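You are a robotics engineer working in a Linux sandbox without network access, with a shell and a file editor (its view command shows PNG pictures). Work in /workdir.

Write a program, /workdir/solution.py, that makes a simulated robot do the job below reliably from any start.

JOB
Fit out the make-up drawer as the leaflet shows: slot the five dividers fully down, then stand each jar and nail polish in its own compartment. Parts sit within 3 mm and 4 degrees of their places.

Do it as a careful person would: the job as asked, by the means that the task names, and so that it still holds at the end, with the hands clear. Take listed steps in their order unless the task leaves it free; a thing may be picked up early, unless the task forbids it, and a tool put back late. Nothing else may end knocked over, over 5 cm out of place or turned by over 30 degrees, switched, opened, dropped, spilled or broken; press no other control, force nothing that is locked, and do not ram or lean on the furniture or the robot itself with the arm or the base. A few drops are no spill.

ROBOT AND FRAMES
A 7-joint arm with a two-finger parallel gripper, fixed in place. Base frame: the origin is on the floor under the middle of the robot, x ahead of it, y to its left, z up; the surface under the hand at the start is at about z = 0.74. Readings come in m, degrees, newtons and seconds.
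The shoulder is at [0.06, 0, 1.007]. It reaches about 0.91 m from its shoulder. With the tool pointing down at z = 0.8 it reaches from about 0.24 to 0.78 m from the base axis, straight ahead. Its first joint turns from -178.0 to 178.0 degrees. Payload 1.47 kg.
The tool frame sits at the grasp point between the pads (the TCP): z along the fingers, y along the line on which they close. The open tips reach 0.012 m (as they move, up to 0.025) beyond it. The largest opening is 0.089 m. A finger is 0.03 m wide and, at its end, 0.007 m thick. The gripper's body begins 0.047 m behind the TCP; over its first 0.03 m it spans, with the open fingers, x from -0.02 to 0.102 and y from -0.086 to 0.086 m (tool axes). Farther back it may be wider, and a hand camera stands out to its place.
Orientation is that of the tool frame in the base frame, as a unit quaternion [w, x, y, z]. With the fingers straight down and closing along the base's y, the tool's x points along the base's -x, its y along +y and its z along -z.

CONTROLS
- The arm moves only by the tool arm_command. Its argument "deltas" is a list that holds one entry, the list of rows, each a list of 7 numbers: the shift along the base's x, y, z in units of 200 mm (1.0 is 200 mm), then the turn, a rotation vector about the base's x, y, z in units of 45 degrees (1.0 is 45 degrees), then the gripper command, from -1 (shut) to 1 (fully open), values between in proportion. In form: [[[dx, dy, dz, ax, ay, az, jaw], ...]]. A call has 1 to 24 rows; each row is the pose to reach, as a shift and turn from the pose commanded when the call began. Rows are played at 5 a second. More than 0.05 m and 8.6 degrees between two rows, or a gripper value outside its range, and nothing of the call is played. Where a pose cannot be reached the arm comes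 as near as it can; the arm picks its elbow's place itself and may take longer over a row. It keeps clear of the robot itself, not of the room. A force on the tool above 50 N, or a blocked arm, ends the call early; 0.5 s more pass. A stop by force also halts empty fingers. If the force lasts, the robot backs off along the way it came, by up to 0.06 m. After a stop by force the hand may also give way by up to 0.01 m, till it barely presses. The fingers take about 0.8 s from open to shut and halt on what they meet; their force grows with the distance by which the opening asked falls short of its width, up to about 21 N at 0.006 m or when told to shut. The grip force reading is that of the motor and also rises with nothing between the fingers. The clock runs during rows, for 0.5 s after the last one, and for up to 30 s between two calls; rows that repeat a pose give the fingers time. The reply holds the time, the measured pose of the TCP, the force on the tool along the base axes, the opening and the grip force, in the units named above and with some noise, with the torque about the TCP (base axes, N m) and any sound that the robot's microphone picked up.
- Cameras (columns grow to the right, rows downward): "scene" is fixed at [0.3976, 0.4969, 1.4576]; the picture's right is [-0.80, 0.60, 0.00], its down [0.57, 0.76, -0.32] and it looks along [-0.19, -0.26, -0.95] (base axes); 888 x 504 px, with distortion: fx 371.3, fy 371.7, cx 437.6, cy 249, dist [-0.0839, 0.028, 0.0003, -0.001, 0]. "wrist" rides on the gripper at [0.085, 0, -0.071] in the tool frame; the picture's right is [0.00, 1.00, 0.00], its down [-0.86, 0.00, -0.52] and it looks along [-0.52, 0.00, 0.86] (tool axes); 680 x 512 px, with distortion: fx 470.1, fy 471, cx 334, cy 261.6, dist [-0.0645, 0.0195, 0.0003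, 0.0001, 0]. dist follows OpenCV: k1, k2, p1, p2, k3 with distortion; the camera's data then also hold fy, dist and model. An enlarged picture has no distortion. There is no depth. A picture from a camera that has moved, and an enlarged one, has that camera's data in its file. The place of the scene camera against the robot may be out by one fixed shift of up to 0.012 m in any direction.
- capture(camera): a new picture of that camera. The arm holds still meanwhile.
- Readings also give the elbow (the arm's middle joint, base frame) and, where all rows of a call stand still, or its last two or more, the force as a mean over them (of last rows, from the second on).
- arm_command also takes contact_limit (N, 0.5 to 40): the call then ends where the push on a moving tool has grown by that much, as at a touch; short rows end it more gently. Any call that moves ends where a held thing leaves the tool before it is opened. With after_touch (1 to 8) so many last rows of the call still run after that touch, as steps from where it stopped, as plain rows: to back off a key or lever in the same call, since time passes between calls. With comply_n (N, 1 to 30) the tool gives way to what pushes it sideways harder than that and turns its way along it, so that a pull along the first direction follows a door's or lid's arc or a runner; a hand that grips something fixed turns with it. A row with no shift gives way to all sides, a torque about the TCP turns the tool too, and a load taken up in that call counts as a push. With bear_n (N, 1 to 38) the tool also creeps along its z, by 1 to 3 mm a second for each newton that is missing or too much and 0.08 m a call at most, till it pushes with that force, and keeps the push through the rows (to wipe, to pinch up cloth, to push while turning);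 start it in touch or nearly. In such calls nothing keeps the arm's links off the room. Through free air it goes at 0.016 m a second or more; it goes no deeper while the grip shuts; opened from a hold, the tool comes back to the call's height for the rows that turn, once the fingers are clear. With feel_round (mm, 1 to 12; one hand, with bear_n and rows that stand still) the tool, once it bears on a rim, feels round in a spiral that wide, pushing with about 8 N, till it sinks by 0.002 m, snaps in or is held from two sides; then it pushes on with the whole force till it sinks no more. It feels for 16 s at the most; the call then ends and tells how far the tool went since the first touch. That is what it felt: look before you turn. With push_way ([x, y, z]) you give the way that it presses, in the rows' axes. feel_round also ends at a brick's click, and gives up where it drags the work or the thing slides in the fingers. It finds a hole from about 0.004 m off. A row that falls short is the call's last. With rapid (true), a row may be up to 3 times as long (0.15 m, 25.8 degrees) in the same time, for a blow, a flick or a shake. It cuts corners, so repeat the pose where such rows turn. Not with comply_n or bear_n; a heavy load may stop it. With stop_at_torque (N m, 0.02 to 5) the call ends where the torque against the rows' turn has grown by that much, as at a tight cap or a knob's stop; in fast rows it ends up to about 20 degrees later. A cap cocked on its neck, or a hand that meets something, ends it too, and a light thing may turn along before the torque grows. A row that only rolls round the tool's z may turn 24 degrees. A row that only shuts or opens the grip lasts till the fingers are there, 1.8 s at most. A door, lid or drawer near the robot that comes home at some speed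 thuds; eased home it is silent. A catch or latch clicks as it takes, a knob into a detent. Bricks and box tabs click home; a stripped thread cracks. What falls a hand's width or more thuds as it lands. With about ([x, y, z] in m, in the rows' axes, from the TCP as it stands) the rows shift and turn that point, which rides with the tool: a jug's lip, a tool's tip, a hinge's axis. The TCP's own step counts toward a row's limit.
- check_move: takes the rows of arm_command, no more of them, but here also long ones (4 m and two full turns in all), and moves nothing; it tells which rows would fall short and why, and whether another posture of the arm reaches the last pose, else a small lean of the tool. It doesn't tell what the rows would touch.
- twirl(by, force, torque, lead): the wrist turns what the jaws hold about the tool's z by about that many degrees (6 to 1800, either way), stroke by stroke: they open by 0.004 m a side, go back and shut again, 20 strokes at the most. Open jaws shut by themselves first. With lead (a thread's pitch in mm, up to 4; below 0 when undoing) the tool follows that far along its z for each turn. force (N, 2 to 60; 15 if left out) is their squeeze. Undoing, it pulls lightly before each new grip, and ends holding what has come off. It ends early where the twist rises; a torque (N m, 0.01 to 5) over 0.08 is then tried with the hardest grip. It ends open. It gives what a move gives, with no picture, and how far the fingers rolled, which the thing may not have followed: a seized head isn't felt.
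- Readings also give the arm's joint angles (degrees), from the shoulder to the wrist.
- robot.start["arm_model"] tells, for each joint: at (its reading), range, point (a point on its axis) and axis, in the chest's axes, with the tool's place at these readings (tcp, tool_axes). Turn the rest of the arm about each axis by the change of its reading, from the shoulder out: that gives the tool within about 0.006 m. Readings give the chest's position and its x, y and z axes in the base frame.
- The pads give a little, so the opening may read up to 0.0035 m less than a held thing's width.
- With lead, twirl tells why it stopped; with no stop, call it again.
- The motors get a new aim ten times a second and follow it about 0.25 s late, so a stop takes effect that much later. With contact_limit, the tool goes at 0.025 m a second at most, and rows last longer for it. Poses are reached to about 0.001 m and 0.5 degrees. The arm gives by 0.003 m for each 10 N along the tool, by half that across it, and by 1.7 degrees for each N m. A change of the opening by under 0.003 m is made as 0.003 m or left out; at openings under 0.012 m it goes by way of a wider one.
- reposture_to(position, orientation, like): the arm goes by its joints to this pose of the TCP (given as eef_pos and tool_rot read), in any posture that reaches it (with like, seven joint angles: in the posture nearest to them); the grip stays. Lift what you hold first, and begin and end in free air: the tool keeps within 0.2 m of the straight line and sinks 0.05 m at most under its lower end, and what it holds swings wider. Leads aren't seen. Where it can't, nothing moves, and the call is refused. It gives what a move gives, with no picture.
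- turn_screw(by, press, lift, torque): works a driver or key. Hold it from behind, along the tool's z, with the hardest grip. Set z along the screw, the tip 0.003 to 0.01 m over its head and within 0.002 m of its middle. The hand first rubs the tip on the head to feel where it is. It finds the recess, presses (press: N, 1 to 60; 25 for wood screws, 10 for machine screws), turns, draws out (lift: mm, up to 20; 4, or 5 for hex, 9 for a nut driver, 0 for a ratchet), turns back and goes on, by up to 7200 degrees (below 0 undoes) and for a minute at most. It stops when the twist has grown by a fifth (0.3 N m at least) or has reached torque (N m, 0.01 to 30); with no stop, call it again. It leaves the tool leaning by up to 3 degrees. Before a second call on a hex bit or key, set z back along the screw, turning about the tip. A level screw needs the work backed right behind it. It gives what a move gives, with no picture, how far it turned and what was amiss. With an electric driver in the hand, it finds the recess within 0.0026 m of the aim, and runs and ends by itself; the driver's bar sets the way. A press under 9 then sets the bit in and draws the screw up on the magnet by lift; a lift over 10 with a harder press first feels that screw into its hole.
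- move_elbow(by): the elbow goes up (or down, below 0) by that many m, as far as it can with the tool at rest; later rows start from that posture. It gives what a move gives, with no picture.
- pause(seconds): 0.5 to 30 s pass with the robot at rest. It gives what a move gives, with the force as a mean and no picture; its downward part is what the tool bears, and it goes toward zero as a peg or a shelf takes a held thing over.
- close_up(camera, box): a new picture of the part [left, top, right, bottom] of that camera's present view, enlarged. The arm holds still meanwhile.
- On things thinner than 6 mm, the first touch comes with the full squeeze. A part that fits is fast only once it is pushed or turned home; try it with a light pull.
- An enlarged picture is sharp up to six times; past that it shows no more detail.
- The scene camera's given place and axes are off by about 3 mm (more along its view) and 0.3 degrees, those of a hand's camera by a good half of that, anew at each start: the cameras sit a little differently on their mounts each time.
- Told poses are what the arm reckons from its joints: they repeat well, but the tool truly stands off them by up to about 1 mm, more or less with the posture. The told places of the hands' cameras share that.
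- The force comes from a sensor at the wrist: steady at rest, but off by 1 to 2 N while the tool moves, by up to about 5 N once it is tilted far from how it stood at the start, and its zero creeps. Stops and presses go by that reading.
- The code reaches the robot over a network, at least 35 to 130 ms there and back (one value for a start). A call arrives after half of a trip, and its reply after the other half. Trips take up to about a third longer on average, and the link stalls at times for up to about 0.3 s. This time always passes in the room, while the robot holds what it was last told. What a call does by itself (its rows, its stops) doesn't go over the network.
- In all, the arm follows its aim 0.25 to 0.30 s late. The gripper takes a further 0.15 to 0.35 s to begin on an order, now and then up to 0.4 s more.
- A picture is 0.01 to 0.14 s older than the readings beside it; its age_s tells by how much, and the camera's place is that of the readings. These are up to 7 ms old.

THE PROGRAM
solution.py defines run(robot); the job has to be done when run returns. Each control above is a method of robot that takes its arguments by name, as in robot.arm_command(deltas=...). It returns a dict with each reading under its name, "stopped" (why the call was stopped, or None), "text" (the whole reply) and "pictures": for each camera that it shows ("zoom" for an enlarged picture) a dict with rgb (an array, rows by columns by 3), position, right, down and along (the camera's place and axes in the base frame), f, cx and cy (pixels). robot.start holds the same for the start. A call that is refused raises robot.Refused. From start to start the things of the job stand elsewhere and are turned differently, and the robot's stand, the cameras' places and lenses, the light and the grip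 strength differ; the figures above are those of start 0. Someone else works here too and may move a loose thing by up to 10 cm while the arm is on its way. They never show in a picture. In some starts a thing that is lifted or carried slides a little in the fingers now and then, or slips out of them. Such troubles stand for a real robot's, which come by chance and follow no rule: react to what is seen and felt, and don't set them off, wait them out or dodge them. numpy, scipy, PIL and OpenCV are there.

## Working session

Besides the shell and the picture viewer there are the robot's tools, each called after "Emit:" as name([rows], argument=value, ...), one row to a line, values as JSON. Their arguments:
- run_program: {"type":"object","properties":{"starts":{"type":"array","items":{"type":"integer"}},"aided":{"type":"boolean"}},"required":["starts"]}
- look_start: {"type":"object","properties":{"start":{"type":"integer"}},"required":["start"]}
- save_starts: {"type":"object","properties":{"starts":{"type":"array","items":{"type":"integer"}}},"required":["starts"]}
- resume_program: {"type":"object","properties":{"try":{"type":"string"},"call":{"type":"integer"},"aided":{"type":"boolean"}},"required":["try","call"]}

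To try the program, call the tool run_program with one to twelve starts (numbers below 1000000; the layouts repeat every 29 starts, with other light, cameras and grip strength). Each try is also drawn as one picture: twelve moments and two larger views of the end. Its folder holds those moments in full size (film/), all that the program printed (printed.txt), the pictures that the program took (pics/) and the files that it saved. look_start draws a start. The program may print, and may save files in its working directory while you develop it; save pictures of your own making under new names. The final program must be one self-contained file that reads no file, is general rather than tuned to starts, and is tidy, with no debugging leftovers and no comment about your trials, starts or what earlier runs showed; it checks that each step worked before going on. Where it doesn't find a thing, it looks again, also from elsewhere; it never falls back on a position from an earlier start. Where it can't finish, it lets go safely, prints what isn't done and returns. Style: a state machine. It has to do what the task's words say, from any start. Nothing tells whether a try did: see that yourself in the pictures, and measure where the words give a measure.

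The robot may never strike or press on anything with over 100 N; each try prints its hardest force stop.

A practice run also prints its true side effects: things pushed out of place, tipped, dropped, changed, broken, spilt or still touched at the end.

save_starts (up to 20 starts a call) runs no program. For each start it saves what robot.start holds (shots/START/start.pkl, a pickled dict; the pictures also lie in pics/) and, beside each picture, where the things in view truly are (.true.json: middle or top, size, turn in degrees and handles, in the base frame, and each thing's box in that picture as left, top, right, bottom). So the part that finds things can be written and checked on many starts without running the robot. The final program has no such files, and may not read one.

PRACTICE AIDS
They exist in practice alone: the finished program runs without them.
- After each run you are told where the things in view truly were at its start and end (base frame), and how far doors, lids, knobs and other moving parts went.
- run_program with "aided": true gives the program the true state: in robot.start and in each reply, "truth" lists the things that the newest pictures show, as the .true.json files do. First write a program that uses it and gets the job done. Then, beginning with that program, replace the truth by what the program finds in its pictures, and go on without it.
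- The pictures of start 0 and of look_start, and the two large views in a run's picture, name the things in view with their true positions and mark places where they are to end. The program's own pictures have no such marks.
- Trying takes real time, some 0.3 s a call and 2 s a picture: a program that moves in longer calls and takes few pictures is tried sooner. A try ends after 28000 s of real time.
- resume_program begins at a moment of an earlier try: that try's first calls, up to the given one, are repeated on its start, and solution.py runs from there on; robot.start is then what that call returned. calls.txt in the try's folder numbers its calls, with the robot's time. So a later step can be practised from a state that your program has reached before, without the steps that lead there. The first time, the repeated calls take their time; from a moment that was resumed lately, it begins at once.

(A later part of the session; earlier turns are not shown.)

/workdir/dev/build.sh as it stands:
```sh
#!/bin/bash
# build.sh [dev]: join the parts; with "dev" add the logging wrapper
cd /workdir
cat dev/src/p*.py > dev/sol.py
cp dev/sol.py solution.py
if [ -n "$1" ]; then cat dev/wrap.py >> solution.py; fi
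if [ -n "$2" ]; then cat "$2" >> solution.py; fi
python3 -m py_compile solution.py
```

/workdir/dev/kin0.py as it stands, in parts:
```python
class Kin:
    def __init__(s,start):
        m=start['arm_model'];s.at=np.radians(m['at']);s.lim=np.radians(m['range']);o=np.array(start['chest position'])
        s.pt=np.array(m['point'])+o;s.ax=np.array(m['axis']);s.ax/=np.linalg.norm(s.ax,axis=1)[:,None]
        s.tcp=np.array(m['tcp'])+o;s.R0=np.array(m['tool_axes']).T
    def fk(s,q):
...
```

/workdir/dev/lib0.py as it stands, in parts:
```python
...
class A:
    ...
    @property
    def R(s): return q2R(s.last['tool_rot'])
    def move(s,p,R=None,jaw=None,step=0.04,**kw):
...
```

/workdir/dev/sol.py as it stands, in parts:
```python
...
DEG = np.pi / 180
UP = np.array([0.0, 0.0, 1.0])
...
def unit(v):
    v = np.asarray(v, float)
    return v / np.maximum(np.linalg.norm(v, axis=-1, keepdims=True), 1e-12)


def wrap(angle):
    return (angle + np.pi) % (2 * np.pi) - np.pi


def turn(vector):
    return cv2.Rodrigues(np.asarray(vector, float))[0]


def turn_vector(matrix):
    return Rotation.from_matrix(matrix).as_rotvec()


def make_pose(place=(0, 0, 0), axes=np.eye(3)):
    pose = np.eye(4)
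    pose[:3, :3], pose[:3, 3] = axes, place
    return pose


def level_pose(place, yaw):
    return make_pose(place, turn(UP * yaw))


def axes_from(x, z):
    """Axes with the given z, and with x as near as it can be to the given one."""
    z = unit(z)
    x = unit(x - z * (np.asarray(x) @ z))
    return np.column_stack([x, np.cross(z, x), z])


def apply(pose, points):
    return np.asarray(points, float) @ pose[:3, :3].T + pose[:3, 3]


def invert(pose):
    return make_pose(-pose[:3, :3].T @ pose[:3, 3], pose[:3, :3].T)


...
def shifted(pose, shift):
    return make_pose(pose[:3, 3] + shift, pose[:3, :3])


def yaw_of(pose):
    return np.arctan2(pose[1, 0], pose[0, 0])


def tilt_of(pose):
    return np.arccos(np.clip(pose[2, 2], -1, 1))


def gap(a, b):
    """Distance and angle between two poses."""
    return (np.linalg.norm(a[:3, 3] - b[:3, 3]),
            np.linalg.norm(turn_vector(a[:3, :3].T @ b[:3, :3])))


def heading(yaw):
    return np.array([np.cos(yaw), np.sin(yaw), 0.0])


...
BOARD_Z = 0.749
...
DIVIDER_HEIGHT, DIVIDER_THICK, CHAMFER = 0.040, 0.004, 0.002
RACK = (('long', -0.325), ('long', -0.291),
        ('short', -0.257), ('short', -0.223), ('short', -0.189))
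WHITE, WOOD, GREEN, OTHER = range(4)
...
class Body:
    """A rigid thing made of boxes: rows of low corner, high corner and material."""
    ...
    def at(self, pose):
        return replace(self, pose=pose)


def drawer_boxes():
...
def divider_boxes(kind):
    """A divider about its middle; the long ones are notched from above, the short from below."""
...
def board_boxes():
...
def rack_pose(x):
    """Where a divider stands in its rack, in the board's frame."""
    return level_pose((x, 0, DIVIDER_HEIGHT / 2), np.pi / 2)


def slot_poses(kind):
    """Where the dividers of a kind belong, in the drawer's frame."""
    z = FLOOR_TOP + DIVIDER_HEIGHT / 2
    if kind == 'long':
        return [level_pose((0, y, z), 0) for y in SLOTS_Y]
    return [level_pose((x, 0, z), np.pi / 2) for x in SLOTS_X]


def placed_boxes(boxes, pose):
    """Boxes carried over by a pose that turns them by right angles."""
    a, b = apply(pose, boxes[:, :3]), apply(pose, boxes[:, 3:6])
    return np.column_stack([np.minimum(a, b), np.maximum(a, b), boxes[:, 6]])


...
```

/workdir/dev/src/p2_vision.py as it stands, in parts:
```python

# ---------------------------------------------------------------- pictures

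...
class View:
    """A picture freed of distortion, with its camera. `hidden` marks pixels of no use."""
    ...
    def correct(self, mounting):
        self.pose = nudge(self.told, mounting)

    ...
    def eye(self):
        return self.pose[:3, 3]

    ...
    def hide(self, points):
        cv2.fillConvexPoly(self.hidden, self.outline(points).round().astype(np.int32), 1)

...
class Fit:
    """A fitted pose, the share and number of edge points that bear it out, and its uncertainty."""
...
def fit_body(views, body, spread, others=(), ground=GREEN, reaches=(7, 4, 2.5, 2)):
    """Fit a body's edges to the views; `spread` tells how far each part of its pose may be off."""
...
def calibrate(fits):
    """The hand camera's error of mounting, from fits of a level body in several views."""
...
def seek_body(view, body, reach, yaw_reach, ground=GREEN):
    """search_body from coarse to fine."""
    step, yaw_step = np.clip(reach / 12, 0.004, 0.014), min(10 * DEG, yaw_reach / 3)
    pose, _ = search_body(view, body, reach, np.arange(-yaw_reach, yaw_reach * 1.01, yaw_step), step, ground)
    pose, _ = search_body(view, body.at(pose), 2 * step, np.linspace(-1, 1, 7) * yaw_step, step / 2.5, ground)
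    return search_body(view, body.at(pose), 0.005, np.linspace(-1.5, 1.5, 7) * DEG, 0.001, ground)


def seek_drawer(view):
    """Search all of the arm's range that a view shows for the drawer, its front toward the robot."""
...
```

```bash
cd /workdir/dev/src && cat > p4_arm.py <<'E'

# ---------------------------------------------------------------- the hand and what is in its way

FULL_OPENING = 0.0887
CAMERA_PLACE = np.array([0.085, 0.0, -0.071])
CAMERA_WAY = unit([-0.52, 0.0, 0.86])
PAD_HALF, PAD_LENGTH = 0.0155, 0.038


def tip_reach(opening):
    """How far the finger tips lie beyond the TCP; the fingers ride on 55 mm links."""
    return np.sqrt(0.055 ** 2 - (0.0355 - (FULL_OPENING - opening) / 2) ** 2) - 0.030


def corners(low, high):
    return np.array(list(product(*zip(low, high))), float)


def box_skin(low, high, spacing):
    lines = [np.linspace(a, b, max(2, int(np.ceil((b - a) / spacing)) + 1)) for a, b in zip(low, high)]
    points = np.array(list(product(*lines)))
    return points[(np.isclose(points, low) | np.isclose(points, high)).any(1)]


def finger_boxes(opening):
    """Pad and back rib of the finger on the tool's +y side."""
    y, tip = opening / 2, tip_reach(opening)
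    return [((-PAD_HALF, y, tip - PAD_LENGTH), (PAD_HALF, y + 0.007, tip)),
            ((-0.012, y + 0.007, tip - 0.052), (0.012, y + 0.0135, tip - 0.008))]


@lru_cache(maxsize=None)
def hand_points(opening):
    """Points on the skin of the fingers, and on the rest of the hand, in the tool's frame."""
    finger = np.vstack([box_skin(low, high, 0.007) for low, high in finger_boxes(opening)])
    joint = np.array([0, opening / 2 + 0.016, tip_reach(opening) - 0.044])
    knuckle = np.array([0, 0.055 + 0.385 * opening, -0.039 - 0.28 * opening])
    link = np.vstack([np.linspace(joint + (x, 0, 0), knuckle + (x / 2, 0, 0), 6) for x in (-0.015, 0, 0.015)]
                     + [np.linspace(knuckle, (0, 0.052, -0.090), 4)])
    camera = box_skin((-0.014, -0.014, -0.026), (0.014, 0.014, 0.002), 0.014)
    rest = [link, link * (1, -1, 1),
            box_skin((-0.024, -0.050, -0.075), (0.024, 0.050, -0.047), 0.013),
            box_skin((-0.034, -0.050, -0.160), (0.034, 0.050, -0.085), 0.025),
            box_skin((-0.057, -0.017, -0.122), (-0.034, 0.017, -0.080), 0.017),
            box_skin((-0.042, -0.048, -0.290), (0.042, 0.048, -0.185), 0.035),
            np.linspace((0.035, 0, -0.117), (0.075, 0, -0.088), 4),
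            apply(make_pose(CAMERA_PLACE, axes_from((1, 0, 0), CAMERA_WAY)), camera)]
    return np.vstack([finger, finger * (1, -1, 1)]), np.vstack(rest)


def distance_to_boxes(body, points):
    local = apply(invert(body.pose), points)[:, None]
    beyond = np.maximum(body.boxes[:, :3] - local, local - body.boxes[:, 3:6])
    return (np.linalg.norm(np.maximum(beyond, 0), axis=2) + np.minimum(beyond.max(2), 0)).min(1)


def camera_aim(target, distance, yaw, lean=0.0):
    """The tool pose that puts the target in the middle of the hand's picture.

    The camera stands on the side `yaw`; `lean` swings the fingers toward that side,
    and at 31 degrees the camera looks straight down."""
    axes = axes_from(heading(yaw), heading(yaw) * np.sin(lean) - UP * np.cos(lean))
    return make_pose(target - axes @ (CAMERA_WAY * distance + CAMERA_PLACE), axes)


# ---------------------------------------------------------------- the arm

class Trouble(Exception):
    """A step did not work."""


class Kinematics:
    """The arm's joints, for planning postures with the elbow up."""
    LEAST_BEND = 36 * DEG

    def __init__(self, start):
        model, chest = start['arm_model'], np.array(start['chest position'])
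        self.rest = np.radians(model['at'])
        self.limits = np.radians(model['range']) + (4 * DEG, -4 * DEG)
        self.limits[3, 0] = self.LEAST_BEND
        self.pivots, self.axes = np.array(model['point']) + chest, unit(model['axis'])
        self.tool = make_pose(np.array(model['tcp']) + chest, np.transpose(model['tool_axes']))
        self.shoulder = self.pivots[0]

    def forward(self, joints):
        frame, axes, pivots = np.eye(4), [], []
        for axis, pivot, angle in zip(self.axes, self.pivots, joints - self.rest):
            axes.append(frame[:3, :3] @ axis)
            pivots.append(apply(frame, pivot))
            spin = turn(axis * angle)
            frame = frame @ make_pose(pivot - spin @ pivot, spin)
        return frame @ self.tool, np.array(axes), np.array(pivots)

    def polar(self, pose):
        """A tool pose as azimuth, radius, height, spin about the tool and two parts of lean."""
        x, y = pose[:2, 3] - self.shoulder[:2]
        azimuth = np.arctan2(y, x)
        axes = turn(-UP * azimuth) @ pose[:3, :3]
        lean = unit(np.cross(-UP, axes[:, 2])) * np.arccos(np.clip(-axes[2, 2], -1, 1))
        return np.array([azimuth, np.hypot(x, y), pose[2, 3], yaw_of(turn(-lean) @ axes), *lean[:2]])

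    def from_polar(self, values):
        azimuth, radius, z, spin, *lean = values
        axes = turn(UP * azimuth) @ turn([*lean, 0]) @ axes_from(heading(spin), -UP)
        return make_pose(self.shoulder * (1, 1, 0) + radius * heading(azimuth) + z * UP, axes)

    def solve(self, pose):
        """Joint angles for a tool pose, or None if it is out of comfortable reach."""
        azimuth, _, _, spin, _, _ = self.polar(pose)
        joints = np.array([azimuth, 0.3, 0.0, 1.6, 0.0, 1.1, -spin])
        last = np.inf
        for count in range(40):
            tool, axes, pivots = self.forward(joints)
            error = np.concatenate([pose[:3, 3] - tool[:3, 3],
                                    0.3 * cv2.Rodrigues(pose[:3, :3] @ tool[:3, :3].T)[0][:, 0]])
            size = np.linalg.norm(error)
            if size < 3e-4:
                return joints
            if count > 6 and size > 0.97 * last:
                break
            last = size
            jacobian = np.vstack([np.cross(axes, tool[:3, 3] - pivots).T, 0.3 * axes.T])
            jacobian[:, 2] = 0
            change = jacobian.T @ np.linalg.solve(jacobian @ jacobian.T + 1e-4 * np.eye(6), error)
            joints = np.clip(joints + change * min(1, 0.5 / abs(change).max()), *self.limits.T)
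        return None

    def reaches(self, *poses):
        return all(self.solve(pose) is not None for pose in poses)


class Arm:
    """Moves, grips and pictures. `aim` is the pose that was commanded last."""
    TRAVEL_Z = 0.93

    def __init__(self, robot):
        self.robot, self.reading = robot, robot.start
        self.kinematics = Kinematics(robot.start)
        self.aim = self.pose
        self.asked = 0.0 if 0.002 < self.opening < 0.06 and robot.start['finger_force'] > 8 else self.opening
        self.mounting = np.zeros(6)

    @property
    def pose(self):
        w, x, y, z = self.reading['tool_rot']
        return make_pose(self.reading['eef_pos'], Rotation.from_quat([x, y, z, w]).as_matrix())

    @property
    def opening(self):
        return self.reading['gripper_width']

    @property
    def force(self):
        return np.array(self.reading['force'])

    def play(self, path, **options):
        """Go through the poses of a path. Returns why the arm stopped early, or None."""
        jaw = float(np.clip(2 * self.asked / FULL_OPENING - 1, -1, 1))
        for first in range(0, len(path), 20):
            part = path[first:first + 20]
            rows = [[*((pose[:3, 3] - self.aim[:3, 3]) / 0.2),
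                     *(turn_vector(pose[:3, :3] @ self.aim[:3, :3].T) / (45 * DEG)), jaw] for pose in part]
            self.reading = self.robot.arm_command(deltas=[np.array(rows).tolist()], **options)
            self.aim = part[-1]
            distance, angle = gap(self.pose, self.aim)
            if self.reading['stopped'] or distance > 0.005 or angle > 1.5 * DEG:
                self.aim = self.pose
                return self.reading['stopped'] or 'the arm fell short'
        return None

    def line(self, goal, step):
        distance, angle = gap(self.aim, goal)
        count = int(np.ceil(max(distance / step, angle / min(7 * DEG, 6 * step), 1)))
        spin = turn_vector(goal[:3, :3] @ self.aim[:3, :3].T)
        return [make_pose(self.aim[:3, 3] + (goal[:3, 3] - self.aim[:3, 3]) * share,
                          turn(spin * share) @ self.aim[:3, :3])
                for share in np.arange(1, count + 1) / count]

    def move(self, goal, step=0.025):
        """Go straight to a pose through free air."""
        stop = self.play(self.line(goal, step) + [goal])
        if stop:
            raise Trouble(stop)

    def feel(self, goal, limit, step=0.004):
        """Go straight to a pose, but stop at a touch. Returns True if it touched."""
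        stop = self.play(self.line(goal, step) + [goal], contact_limit=limit)
        if stop and not any(word in stop for word in ('contact', 'touch', 'force', 'block', 'short')):
            raise Trouble(stop)
        return bool(stop)

    def swing_path(self, start, goal):
        """A path round the shoulder that keeps the last joint within its range."""
        a, b = self.kinematics.polar(start), self.kinematics.polar(goal)
        b[0] = a[0] + wrap(b[0] - a[0])
        shares = np.linspace(0, 1, 41)
        fine = [self.kinematics.from_polar(a + (b - a) * share) for share in shares]
        steps = np.array([gap(p, q) for p, q in zip(fine, fine[1:])]).max(0) * 40
        count = int(np.ceil(1.4 * max(steps[0] / 0.04, steps[1] / (8 * DEG), 0.5)))
        eased = np.arange(1, count + 1) / count
        eased -= 0.39 * np.sin(2 * np.pi * eased) / (2 * np.pi)
        return [self.kinematics.from_polar(a + (b - a) * share) for share in eased]

    def swing(self, goal):
        stop = self.play(self.swing_path(self.aim, goal) + [goal])
        if stop:
            raise Trouble(stop)

    def raised(self, pose, z):
        """The pose lifted to a height, and drawn in toward the shoulder as far as reach demands."""
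        lifted = shifted(pose, UP * max(0.0, z - pose[2, 3]))
        inward = unit((self.kinematics.shoulder - pose[:3, 3]) * (1, 1, 0))
        options = (shifted(lifted, inward * d) for d in np.arange(0, 0.15, 0.01))
        return next((option for option in options if self.kinematics.reaches(option)), lifted)

    def travel(self, goal):
        """Take the empty hand to a pose by way of free air, with the elbow up."""
        if self.aim[2, 3] < self.TRAVEL_Z - 0.005:
            self.move(self.raised(self.aim, self.TRAVEL_Z), 0.035)
        above = self.raised(goal, self.TRAVEL_Z)
        joints = self.kinematics.solve(above)
        if joints is None:
            raise Trouble('a pose is out of reach')
        x, y, z, w = Rotation.from_matrix(above[:3, :3]).as_quat().tolist()
        try:
            self.reading = self.robot.reposture_to(position=above[:3, 3].tolist(), orientation=[w, x, y, z],
                                                   like=np.degrees(joints).tolist())
        except self.robot.Refused:
            self.swing(above)
        if self.reading['stopped'] or gap(self.pose, above)[0] > 0.005:
            self.aim = self.pose
            raise Trouble(self.reading['stopped'] or 'the arm fell short')
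        self.aim = above
        if gap(above, goal)[0] > 1e-4:
            self.move(goal)

    def grip(self, opening):
        if abs(opening - self.asked) > 1e-4:
            self.asked = opening
            self.play([self.aim])

    def view(self, camera='wrist', box=None):
        if box is None:
            view = View(self.robot.capture(camera=camera)['pictures'][camera])
        else:
            view = View(self.robot.close_up(camera=camera, box=box)['pictures']['zoom'])
        if camera == 'wrist':
            view.correct(self.mounting)
            for (low, high), side in product(finger_boxes(self.opening), (1, -1)):
                view.hide(apply(self.pose, corners(np.array(low) - 0.001, np.array(high) + 0.001) * (1, side, 1)))
        return view

E
cat > p7_job.py <<'E'

# ---------------------------------------------------------------- the job

LEVEL = (0.02, 0.02, 0.0005, 0.1 * DEG, 0.1 * DEG, 3 * DEG)
LOOSE = (0.02, 0.02, 0.004, 0.5 * DEG, 0.5 * DEG, 3 * DEG)
HALF_TURN = level_pose((0, 0, 0), np.pi)


@dataclass(eq=False)
class Divider:
    kind: str
    body: Body
    slot: np.ndarray = None
    done: bool = False
    tries: int = 0


class Job:
    def __init__(self, robot):
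        self.arm = Arm(robot)
        self.kinematics = self.arm.kinematics
        self.drawer = self.board = None
        self.dividers = []
        self.part = self.hold = None

    def run(self):
        state = self.find_drawer
        while state:
            state = state()

    # -- looking

    def look(self, target, distance, yaw, lean=0.0):
        """A picture of the target from the hand, leaning further out if reach demands it."""
        for more in np.arange(0, 41, 5) * DEG:
            pose = camera_aim(target, distance, yaw, lean + more)
            if self.kinematics.reaches(pose, shifted(pose, UP * max(0, Arm.TRAVEL_Z - pose[2, 3]))):
                self.arm.travel(pose)
                self.arm.grip(FULL_OPENING)
                return self.arm.view()
        raise Trouble('no pose to look from')

    def fitted_drawer(self):
        """The drawer with the dividers that are in it."""
        boxes = [placed_boxes(d.body.boxes, d.slot) for d in self.dividers if d.done]
        return Body(np.vstack([self.drawer.boxes, *boxes]), self.drawer.pose)

    def surroundings(self, but=None):
        bodies = [self.board] if self.board else []
        return bodies + [d.body for d in self.dividers if not d.done and d is not but]

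    def track_drawer(self, view, spread=LEVEL):
        """Fit the drawer in a view, searching for it if it has been moved."""
        ground = WHITE if self.board else GREEN
        drawer, others = self.fitted_drawer(), self.surroundings(self.part)
        fit = fit_body([view], drawer, spread, others, ground)
        if fit.support < 0.7:
            pose, _ = seek_body(view, drawer, 0.12, 24 * DEG)
            fit = fit_body([view], drawer.at(pose), spread, others, ground, reaches=(10, 7, 4, 2.5, 2))
        note('drawer', fit)
        if fit.support < 0.6 or fit.count < 50:
            return None
        self.drawer.pose = level_pose((*fit.pose[:2, 3], BOARD_Z), yaw_of(fit.pose))
        return fit

    def in_drawer(self, x, y, z):
        return apply(self.drawer.pose, (x, y, z))

    @property
    def back(self):
        """The direction from the drawer's front to its back."""
        return yaw_of(self.drawer.pose) + np.pi / 2

    # -- states: getting to know the scene

    def find_drawer(self):
        pose, score = seek_drawer(View(self.arm.robot.start['pictures']['scene']))
        self.drawer = Body(drawer_boxes(), pose)
        view = self.look(self.in_drawer(0, 0.02, 0), 0.45, self.back, 31 * DEG)
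        self.drawer.pose, score = seek_body(view, self.drawer, 0.12, 24 * DEG)
        self.fits = [self.track_drawer(view, LOOSE)]
        self.views = [view]
        return self.calibrate_camera

    def calibrate_camera(self):
        fits = self.fits
        for side, lean in ((np.pi / 2, 10 * DEG), (-np.pi / 2, 10 * DEG), (0, 10 * DEG)):
            fits.append(self.track_drawer(self.look(self.in_drawer(0, 0, 0.02), 0.29, self.back + side, lean), LOOSE))
        self.arm.mounting = calibrate(fits)
        note('mounting', self.arm.mounting)
        self.track_drawer(fits[-1].marks[0].view)
        return self.survey

    def survey(self):
        views = [self.look(self.in_drawer(x, 0.02, 0), 0.47, self.back, 31 * DEG) for x in (0.26, -0.24)]
        rack = [placed_boxes(divider_boxes(kind), rack_pose(x)) for kind, x in RACK]
        board = Body(np.vstack([board_boxes(), *rack]), self.drawer.pose)
        pose, score = seek_body(views[1], board, 0.14, 24 * DEG, WHITE)
        fit = fit_body(views, board.at(pose), LEVEL, [self.drawer], WHITE, reaches=(12, 7, 4, 2.5, 2))
        note('board', fit)
        self.board = Body(board_boxes(), level_pose((*fit.pose[:2, 3], BOARD_Z), yaw_of(fit.pose)))
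        self.dividers = [Divider(kind, Body(divider_boxes(kind), self.board.pose @ rack_pose(x)))
                         for kind, x in RACK]
        return self.next_part

    def next_part(self):
        self.part = next((d for d in self.dividers if not d.done), None)
        return self.find_divider if self.part else None

    # -- states: dividers

    def find_divider(self):
        part = self.part
        view = self.look(part.body.pose[:3, 3] + UP * 0.02, 0.29, yaw_of(part.body.pose), 31 * DEG)
        fit = fit_body([view], part.body, (0.01, 0.005, 0.0005, 0.2 * DEG, 0.1 * DEG, 2 * DEG),
                       [self.fitted_drawer(), *self.surroundings(part)], WHITE)
        note('divider', fit)
        part.body.pose = level_pose((*fit.pose[:2, 3], BOARD_Z + DIVIDER_HEIGHT / 2), yaw_of(fit.pose))
        return self.pick_divider

    def pick_divider(self):
        part, arm = self.part, self.arm
        for lean in np.arange(0, 41, 4) * DEG:
            axes = axes_from((1, 0, 0), (np.sin(lean), 0, -np.cos(lean)))
            grasp = make_pose(-axes[:, 2] * tip_reach(0.004), axes)
            tool = part.body.pose @ grasp
            if self.kinematics.reaches(tool, shifted(tool, UP * 0.06)):
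                break
        note('lean', lean / DEG)
        arm.travel(shifted(tool, UP * 0.06))
        arm.grip(0.018)
        arm.move(shifted(tool, UP * 0.028))
        if arm.feel(tool, 6):
            raise Trouble('the fingers met something')
        arm.grip(0.0)
        note('gripped', arm.reading)
        self.hold = invert(grasp)
        arm.view()
        arm.move(shifted(arm.aim, UP * 0.02), 0.007)
        arm.move(shifted(arm.aim, UP * 0.04), 0.015)
        arm.move(arm.raised(arm.aim, arm.aim[2, 3] + 0.04), 0.02)
        return self.carry_divider

    def carry_divider(self):
        part, arm = self.part, self.arm
        taken = [d.slot for d in self.dividers if d.done]
        slot = next(s for s in slot_poses(part.kind) if all(gap(s, t)[0] > 0.01 or gap(s, t)[1] > 1 for t in taken))
        part.slot = slot
        options = []
        for way in (slot, slot @ HALF_TURN):
            tool = self.drawer.pose @ way @ invert(self.hold)
            if self.kinematics.reaches(tool, shifted(tool, UP * 0.09)):
                options.append((abs(self.kinematics.polar(tool)[3]), way))
        self.way = min(options, key=lambda o: o[0])[1]
        arm.swing(shifted(self.drawer.pose @ self.way @ invert(self.hold), UP * 0.09))
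        return self.slot_divider

    def slot_divider(self):
        part, arm = self.part, self.arm
        view = arm.view()
        view.hide(apply(arm.pose, corners((-0.05, -0.0035, -0.005), (0.1, 0.0035, 0.045))))
        fit = self.track_drawer(view)
        seat = self.drawer.pose @ self.way @ invert(self.hold)
        note('seat', seat)
        arm.move(shifted(seat, UP * 0.078))
        for height in (0.056, 0.036, 0.015, -0.004):
            touched = arm.feel(shifted(seat, UP * height), 6, 0.003)
            note('down', arm.reading, seat)
            if touched:
                break
        arm.grip(0.014)
        arm.move(shifted(arm.aim, UP * 0.06))
        part.done = True
        return self.check_divider

    def check_divider(self):
        part = self.part
        part.done = False
        pose = self.drawer.pose @ part.slot
        view = self.look(pose[:3, 3], 0.3, self.back + (0 if part.kind == 'long' else np.pi / 2), 0)
        self.track_drawer(view)
        fit = fit_body([view], part.body.at(self.drawer.pose @ part.slot),
                       (0.0005, 0.0003, 0.01, 0.5 * DEG, 3 * DEG, 0.1 * DEG),
                       [self.fitted_drawer(), *self.surroundings(part)], WHITE)
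        note('check', fit, self.drawer.pose @ part.slot)
        part.done = True
        return self.next_part


def note(*what):
    pass


def run(robot):
    Job(robot).run()
E
cat > ../wrap.py <<'E'


# ======== development wrapper (not part of the final program)
import pickle as _pk
_LOG = []
_LAST = {}


def _fmt(x):
    if isinstance(x, Fit):
        return 'Fit(%s yaw %.2f tilt %.2f sup %.2f n %d sig %s)' % ((x.pose[:3, 3] * 1e3).round(1), yaw_of(x.pose) / DEG, tilt_of(x.pose) / DEG, x.support, x.count, np.r_[x.sigma[:3] * 1e3, x.sigma[3:] / DEG].round(2))
    if isinstance(x, dict) and 'eef_pos' in x:
        return 'R(%s F%s T%s w%.1f ff%s %s)' % ((np.array(x['eef_pos']) * 1e3).round(1), x['force'], x['torque'], x['gripper_width'] * 1e3, x['finger_force'], x['stopped'] or '')
    if isinstance(x, np.ndarray) and x.shape == (4, 4):
        return 'P(%s yaw %.2f tilt %.1f)' % ((x[:3, 3] * 1e3).round(1), yaw_of(x) / DEG, tilt_of(x) / DEG)
    if isinstance(x, np.ndarray) and x.shape == (6,):
        return str(np.r_[x[:3] * 1e3, x[3:] / DEG].round(2))
    if isinstance(x, np.ndarray):
        return str(x.round(4))
    if isinstance(x, float):
        return '%.4g' % x
    return str(x)


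def note(*what):
    _LOG.append('[%d] ' % _LAST.get('n', 0) + ' '.join(_fmt(w) for w in what))


class _Proxy:
    def __init__(self, robot):
        self._r, self.start, self.Refused, self.calls = robot, robot.start, robot.Refused, []

    def __getattr__(self, name):
        def call(**kw):
            _LAST['n'] = len(self.calls) + 1
            try:
                r = getattr(self._r, name)(**kw)
            except self.Refused as e:
                self.calls.append((name, kw, 'refused: %s' % e))
                note('REFUSED', name, e)
                raise
            keep = dict(r)
            keep['pictures'] = {c: {k: v for k, v in p.items() if k != 'rgb'} for c, p in r['pictures'].items()}
            self.calls.append((name, kw, keep))
            if r.get('stopped') and 'contact_limit' not in kw:
                note('STOP', name, r['stopped'])
            for line in r['text'].split('\n'):
                if any(w in line for w in ('sound', 'heard', 'thud', 'click', 'out of reach')):
                    note('TEXT', line)
            return r
        return call


_run = run


def run(robot):
    import traceback, time
    proxy = _Proxy(robot)
    for name, f in list(vars(Job).items()):
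        if callable(f) and f.__code__.co_argcount == 1 and not name.startswith('_') and name not in ('run', 'fitted_drawer', 'obstacles', 'holding'):
            def wrapped(self, f=f, name=name):
                note('==', name, getattr(self.part, 'name', ''))
                try:
                    return f(self)
                except Trouble as e:
                    note('TROUBLE', name, e)
                    raise
            wrapped.__name__ = name
            setattr(Job, name, wrapped)
    t0 = time.process_time()
    try:
        _run(proxy)
    except Exception:
        note(traceback.format_exc())
        print('CRASH', traceback.format_exc()[-400:])
    note('cpu', time.process_time() - t0)
    open('log.txt', 'w').write('\n'.join(_LOG) + '\n')
    _pk.dump((robot.start, proxy.calls), open('calls.pkl', 'wb'))
E
../build.sh dev
```

```text
(no output)
```

Emit:
run_program(starts=[16], aided=true)

```text
start 16: the program ran to its end; ended at 80 s after 47 calls; force stops 0; side effects: none; picture: runs/010_start16/film.png
truly, at the start (base frame, m): make-up drawer middle [0.352, 0.37, 0.788], turned -46.0 degrees; long divider middle [0.12, 0.598, 0.769], turned 44.0 degrees; long divider middle [0.144, 0.573, 0.769], turned 44.0 degrees; short divider middle [0.167, 0.549, 0.769], turned 44.0 degrees; short divider middle [0.191, 0.524, 0.769], turned 44.0 degrees; short divider middle [0.214, 0.5, 0.769], turned 44.0 degrees; pink jar middle [0.468, 0.043, 0.777], turned 167.0 degrees; blue jar middle [0.353, 0.119, 0.777], turned 158.0 degrees; yellow jar middle [0.279, 0.207, 0.777], turned -117.0 degrees; red nail polish middle [0.642, 0.289, 0.779], turned -70.0 degrees; purple nail polish middle [0.417, 0.173, 0.779], turned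 136.0 degrees; teal nail polish middle [0.51, 0.192, 0.779], turned -51.0 degrees; green work board middle [0.345, 0.363, 0.751], turned -46.0 degrees; drawer leaflet middle [0.562, 0.588, 0.873], turned -44.0 degrees
truly, at the end (base frame, m): make-up drawer middle [0.352, 0.37, 0.788], turned -46.0 degrees; long divider middle [0.338, 0.357, 0.804], turned 134.0 degrees; long divider middle [0.144, 0.573, 0.769], turned 44.0 degrees; short divider middle [0.167, 0.549, 0.769], turned 44.0 degrees; short divider middle [0.191, 0.524, 0.769], turned 44.0 degrees; short divider middle [0.214, 0.5, 0.769], turned 44.0 degrees; pink jar middle [0.468, 0.043, 0.777], turned 167.0 degrees; yellow jar middle [0.279, 0.207, 0.777], turned -117.0 degrees; red nail polish middle [0.642, 0.289, 0.779], turned -70.0 degrees; teal nail polish middle [0.51, 0.192, 0.779], turned -51.0 degrees; purple t-shirt middle [0.015, 0.733, 0.773], its own corners (two of the hem, then the upper outer ends) [[0.071, 0.708, 0.741], [0.002, 0.71, 0.741], [-0.052, 0.815, 0.744], [0.021, 0.778, 0.741]], the middle of its top edge [0.028, 0.763, 0.802], 18% lying open; green work board middle [0.345, 0.363, 0.751], turned -46.0 degrees; drawer leaflet middle [0.562, 0.588, 0.873], turned -44.0 degrees
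CRASH  state = state()
  File "solution.py", line 999, in wrapped
    return f(self)
  File "solution.py", line 879, in pick_divider
    arm.move(shifted(arm.aim, UP * 0.04), 0.015)
    ~~~~~~~~^^^^^^^^^^^^^^^^^^^^^^^^^^^^^^^^^^^^
  File "solution.py", line 670, in move
    raise Trouble(stop)
<run_path>.Trouble: stopped in row 1: the held thing left the tool; the commanded pose is now the measured one
```

```bash
cd /workdir && cat $(ls -d runs/* | tail -1)/log.txt | cut -c1-220
```

```text
[0] == find_drawer 
[3] drawer Fit([362.3 377.6 747.6] yaw -46.05 tilt 0.21 sup 0.92 n 455 sig [0.05 0.06 0.11 0.1  0.09 0.02])
[3] == calibrate_camera 
[5] drawer Fit([361.9 379.4 747.7] yaw -46.05 tilt 0.12 sup 0.84 n 371 sig [0.04 0.03 0.06 0.06 0.03 0.02])
[7] drawer Fit([359.8 377.8 747.4] yaw -46.04 tilt 0.12 sup 0.77 n 336 sig [0.04 0.03 0.06 0.07 0.03 0.02])
[9] drawer Fit([361.8 377.3 747.6] yaw -46.06 tilt 0.01 sup 0.80 n 351 sig [0.05 0.04 0.06 0.04 0.06 0.02])
[9] mounting [-1.02  0.08 -1.37 -0.05 -0.07  0.06]
[9] drawer Fit([360.9 378.4 749. ] yaw -46.13 tilt 0.04 sup 0.80 n 350 sig [0.05 0.04 0.06 0.03 0.05 0.02])
[9] == survey 
[13] board Fit([344.6 362.8 748.4] yaw -46.15 tilt 0.15 sup 0.85 n 475 sig [0.05 0.1  0.13 0.08 0.03 0.01])
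[13] == next_part 
[13] == find_divider 
[15] divider Fit([119.1 596.9 769.6] yaw 43.91 tilt 0.01 sup 1.00 n 82 sig [0.22 0.08 0.34 0.18 0.1  0.05])
[15] == pick_divider 
[15] lean 0
[21] gripped R([119.2 596.8 794.2] F[0.3, 0.2, 0.1] T[-0.02, 0.02, 0.01] w4.0 ff26.1 )
[25] == carry_divider 
[26] == slot_divider 
[27] drawer Fit([360.8 378.8 749.3] yaw -46.12 tilt 0.00 sup 0.83 n 206 sig [0.05 0.03 0.08 0.07 0.04 0.02])
[27] seat P([337.8 356.6 799.6] yaw 133.88 tilt 180.0)
[29] down R([338.4 356.3 856.7] F[2.2, -2.2, 2.1] T[0.17, 0.2, 0.02] w4.0 ff26.0 ) P([337.8 356.6 799.6] yaw 133.88 tilt 180.0)
[30] down R([338.3 355.5 843.1] F[2.8, -1.1, 1.6] T[0.12, 0.19, 0.02] w4.0 ff26.8 stopped in row 7: the force on the tool changed by as much as was asked; the commanded pose now lies on the row's line, as far along as th
[32] == check_divider 
[36] drawer Fit([360.9 378.8 749.1] yaw -46.12 tilt 0.03 sup 0.63 n 261 sig [0.05 0.05 0.06 0.04 0.06 0.03])
[36] check Fit([337.8 356.6 775. ] yaw -46.12 tilt 0.00 sup 0.00 n 0 sig [1000.  1000.  1000.    57.3   57.3   57.3]) P([337.8 356.6 775. ] yaw -46.12 tilt 0.0)
[36] == next_part 
[36] == find_divider 
[38] divider Fit([142.9 572.2 769.4] yaw 43.90 tilt 0.01 sup 1.00 n 82 sig [0.18 0.08 0.29 0.18 0.1  0.05])
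[38] == pick_divider 
[38] lean 0
[44] gripped R([142.3 571.8 794. ] F[0.2, -0.1, 0.1] T[0.03, 0.04, 0.01] w4.0 ff25.8 )
[47] STOP arm_command stopped in row 1: the held thing left the tool; the commanded pose is now the measured one
[47] TROUBLE pick_divider stopped in row 1: the held thing left the tool; the commanded pose is now the measured one
[47] Traceback (most recent call last):
  File "solution.py", line 1007, in run
    _run(proxy)
    ~~~~^^^^^^^
  File "solution.py", line 934, in run
    Job(robot).run()
    ~~~~~~~~~~~~~~^^
  File "solution.py", line 768, in run
    state = state()
  File "solution.py", line 999, in wrapped
    return f(self)
  File "solution.py", line 879, in pick_divider
    arm.move(shifted(arm.aim, UP * 0.04), 0.015)
    ~~~~~~~~^^^^^^^^^^^^^^^^^^^^^^^^^^^^^^^^^^^^
  File "solution.py", line 670, in move
    raise Trouble(stop)
<run_path>.Trouble: stopped in row 1: the held thing left the tool; the commanded pose is now the measured one

[47] cpu 5.926
```

```bash
cd /workdir; ls; ls dev dev/src; wc -l dev/src/*; cat dev/build.sh; cat dev/wrap.py
```

```text
__pycache__
dev
pics
runs
shots
solution.py
start0
dev:
build.sh
data.py
kin0.py
lib0.py
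m0.png
m1.png
m2.png
m3.png
m4.png
meas.py
mont.py
rect.py
sol.py
src
t1.py
vis0.py
wrap.py

dev/src:
p1_base.py
p2_vision.py
p4_arm.py
p7_job.py
  181 dev/src/p1_base.py
  306 dev/src/p2_vision.py
  252 dev/src/p4_arm.py
  195 dev/src/p7_job.py
  934 total
#!/bin/bash
# build.sh [dev]: join the parts; with "dev" add the logging wrapper
cd /workdir
cat dev/src/p*.py > dev/sol.py
cp dev/sol.py solution.py
if [ -n "$1" ]; then cat dev/wrap.py >> solution.py; fi
if [ -n "$2" ]; then cat "$2" >> solution.py; fi
python3 -m py_compile solution.py


# ======== development wrapper (not part of the final program)
import pickle as _pk
_LOG = []
_LAST = {}


def _fmt(x):
    if isinstance(x, Fit):
        return 'Fit(%s yaw %.2f tilt %.2f sup %.2f n %d sig %s)' % ((x.pose[:3, 3] * 1e3).round(1), yaw_of(x.pose) / DEG, tilt_of(x.pose) / DEG, x.support, x.count, np.r_[x.sigma[:3] * 1e3, x.sigma[3:] / DEG].round(2))
    if isinstance(x, dict) and 'eef_pos' in x:
        return 'R(%s F%s T%s w%.1f ff%s %s)' % ((np.array(x['eef_pos']) * 1e3).round(1), x['force'], x['torque'], x['gripper_width'] * 1e3, x['finger_force'], x['stopped'] or '')
    if isinstance(x, np.ndarray) and x.shape == (4, 4):
        return 'P(%s yaw %.2f tilt %.1f)' % ((x[:3, 3] * 1e3).round(1), yaw_of(x) / DEG, tilt_of(x) / DEG)
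    if isinstance(x, np.ndarray) and x.shape == (6,):
        return str(np.r_[x[:3] * 1e3, x[3:] / DEG].round(2))
    if isinstance(x, np.ndarray):
        return str(x.round(4))
    if isinstance(x, float):
        return '%.4g' % x
    return str(x)


def note(*what):
    _LOG.append('[%d] ' % _LAST.get('n', 0) + ' '.join(_fmt(w) for w in what))


class _Proxy:
    def __init__(self, robot):
        self._r, self.start, self.Refused, self.calls = robot, robot.start, robot.Refused, []

    def __getattr__(self, name):
        def call(**kw):
            _LAST['n'] = len(self.calls) + 1
            try:
                r = getattr(self._r, name)(**kw)
            except self.Refused as e:
                self.calls.append((name, kw, 'refused: %s' % e))
                note('REFUSED', name, e)
                raise
            keep = dict(r)
            keep['pictures'] = {c: {k: v for k, v in p.items() if k != 'rgb'} for c, p in r['pictures'].items()}
            self.calls.append((name, kw, keep))
            if r.get('stopped') and 'contact_limit' not in kw:
                note('STOP', name, r['stopped'])
            for line in r['text'].split('\n'):
                if any(w in line for w in ('sound', 'heard', 'thud', 'click', 'out of reach')):
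                    note('TEXT', line)
            return r
        return call


_run = run


def run(robot):
    import traceback, time
    proxy = _Proxy(robot)
    for name, f in list(vars(Job).items()):
        if callable(f) and f.__code__.co_argcount == 1 and not name.startswith('_') and name not in ('run', 'fitted_drawer', 'obstacles', 'holding'):
            def wrapped(self, f=f, name=name):
                note('==', name, getattr(self.part, 'name', ''))
                try:
                    return f(self)
                except Trouble as e:
                    note('TROUBLE', name, e)
                    raise
            wrapped.__name__ = name
            setattr(Job, name, wrapped)
    t0 = time.process_time()
    try:
        _run(proxy)
    except Exception:
        note(traceback.format_exc())
        print('CRASH', traceback.format_exc()[-400:])
    note('cpu', time.process_time() - t0)
    open('log.txt', 'w').write('\n'.join(_LOG) + '\n')
    _pk.dump((robot.start, proxy.calls), open('calls.pkl', 'wb'))
```

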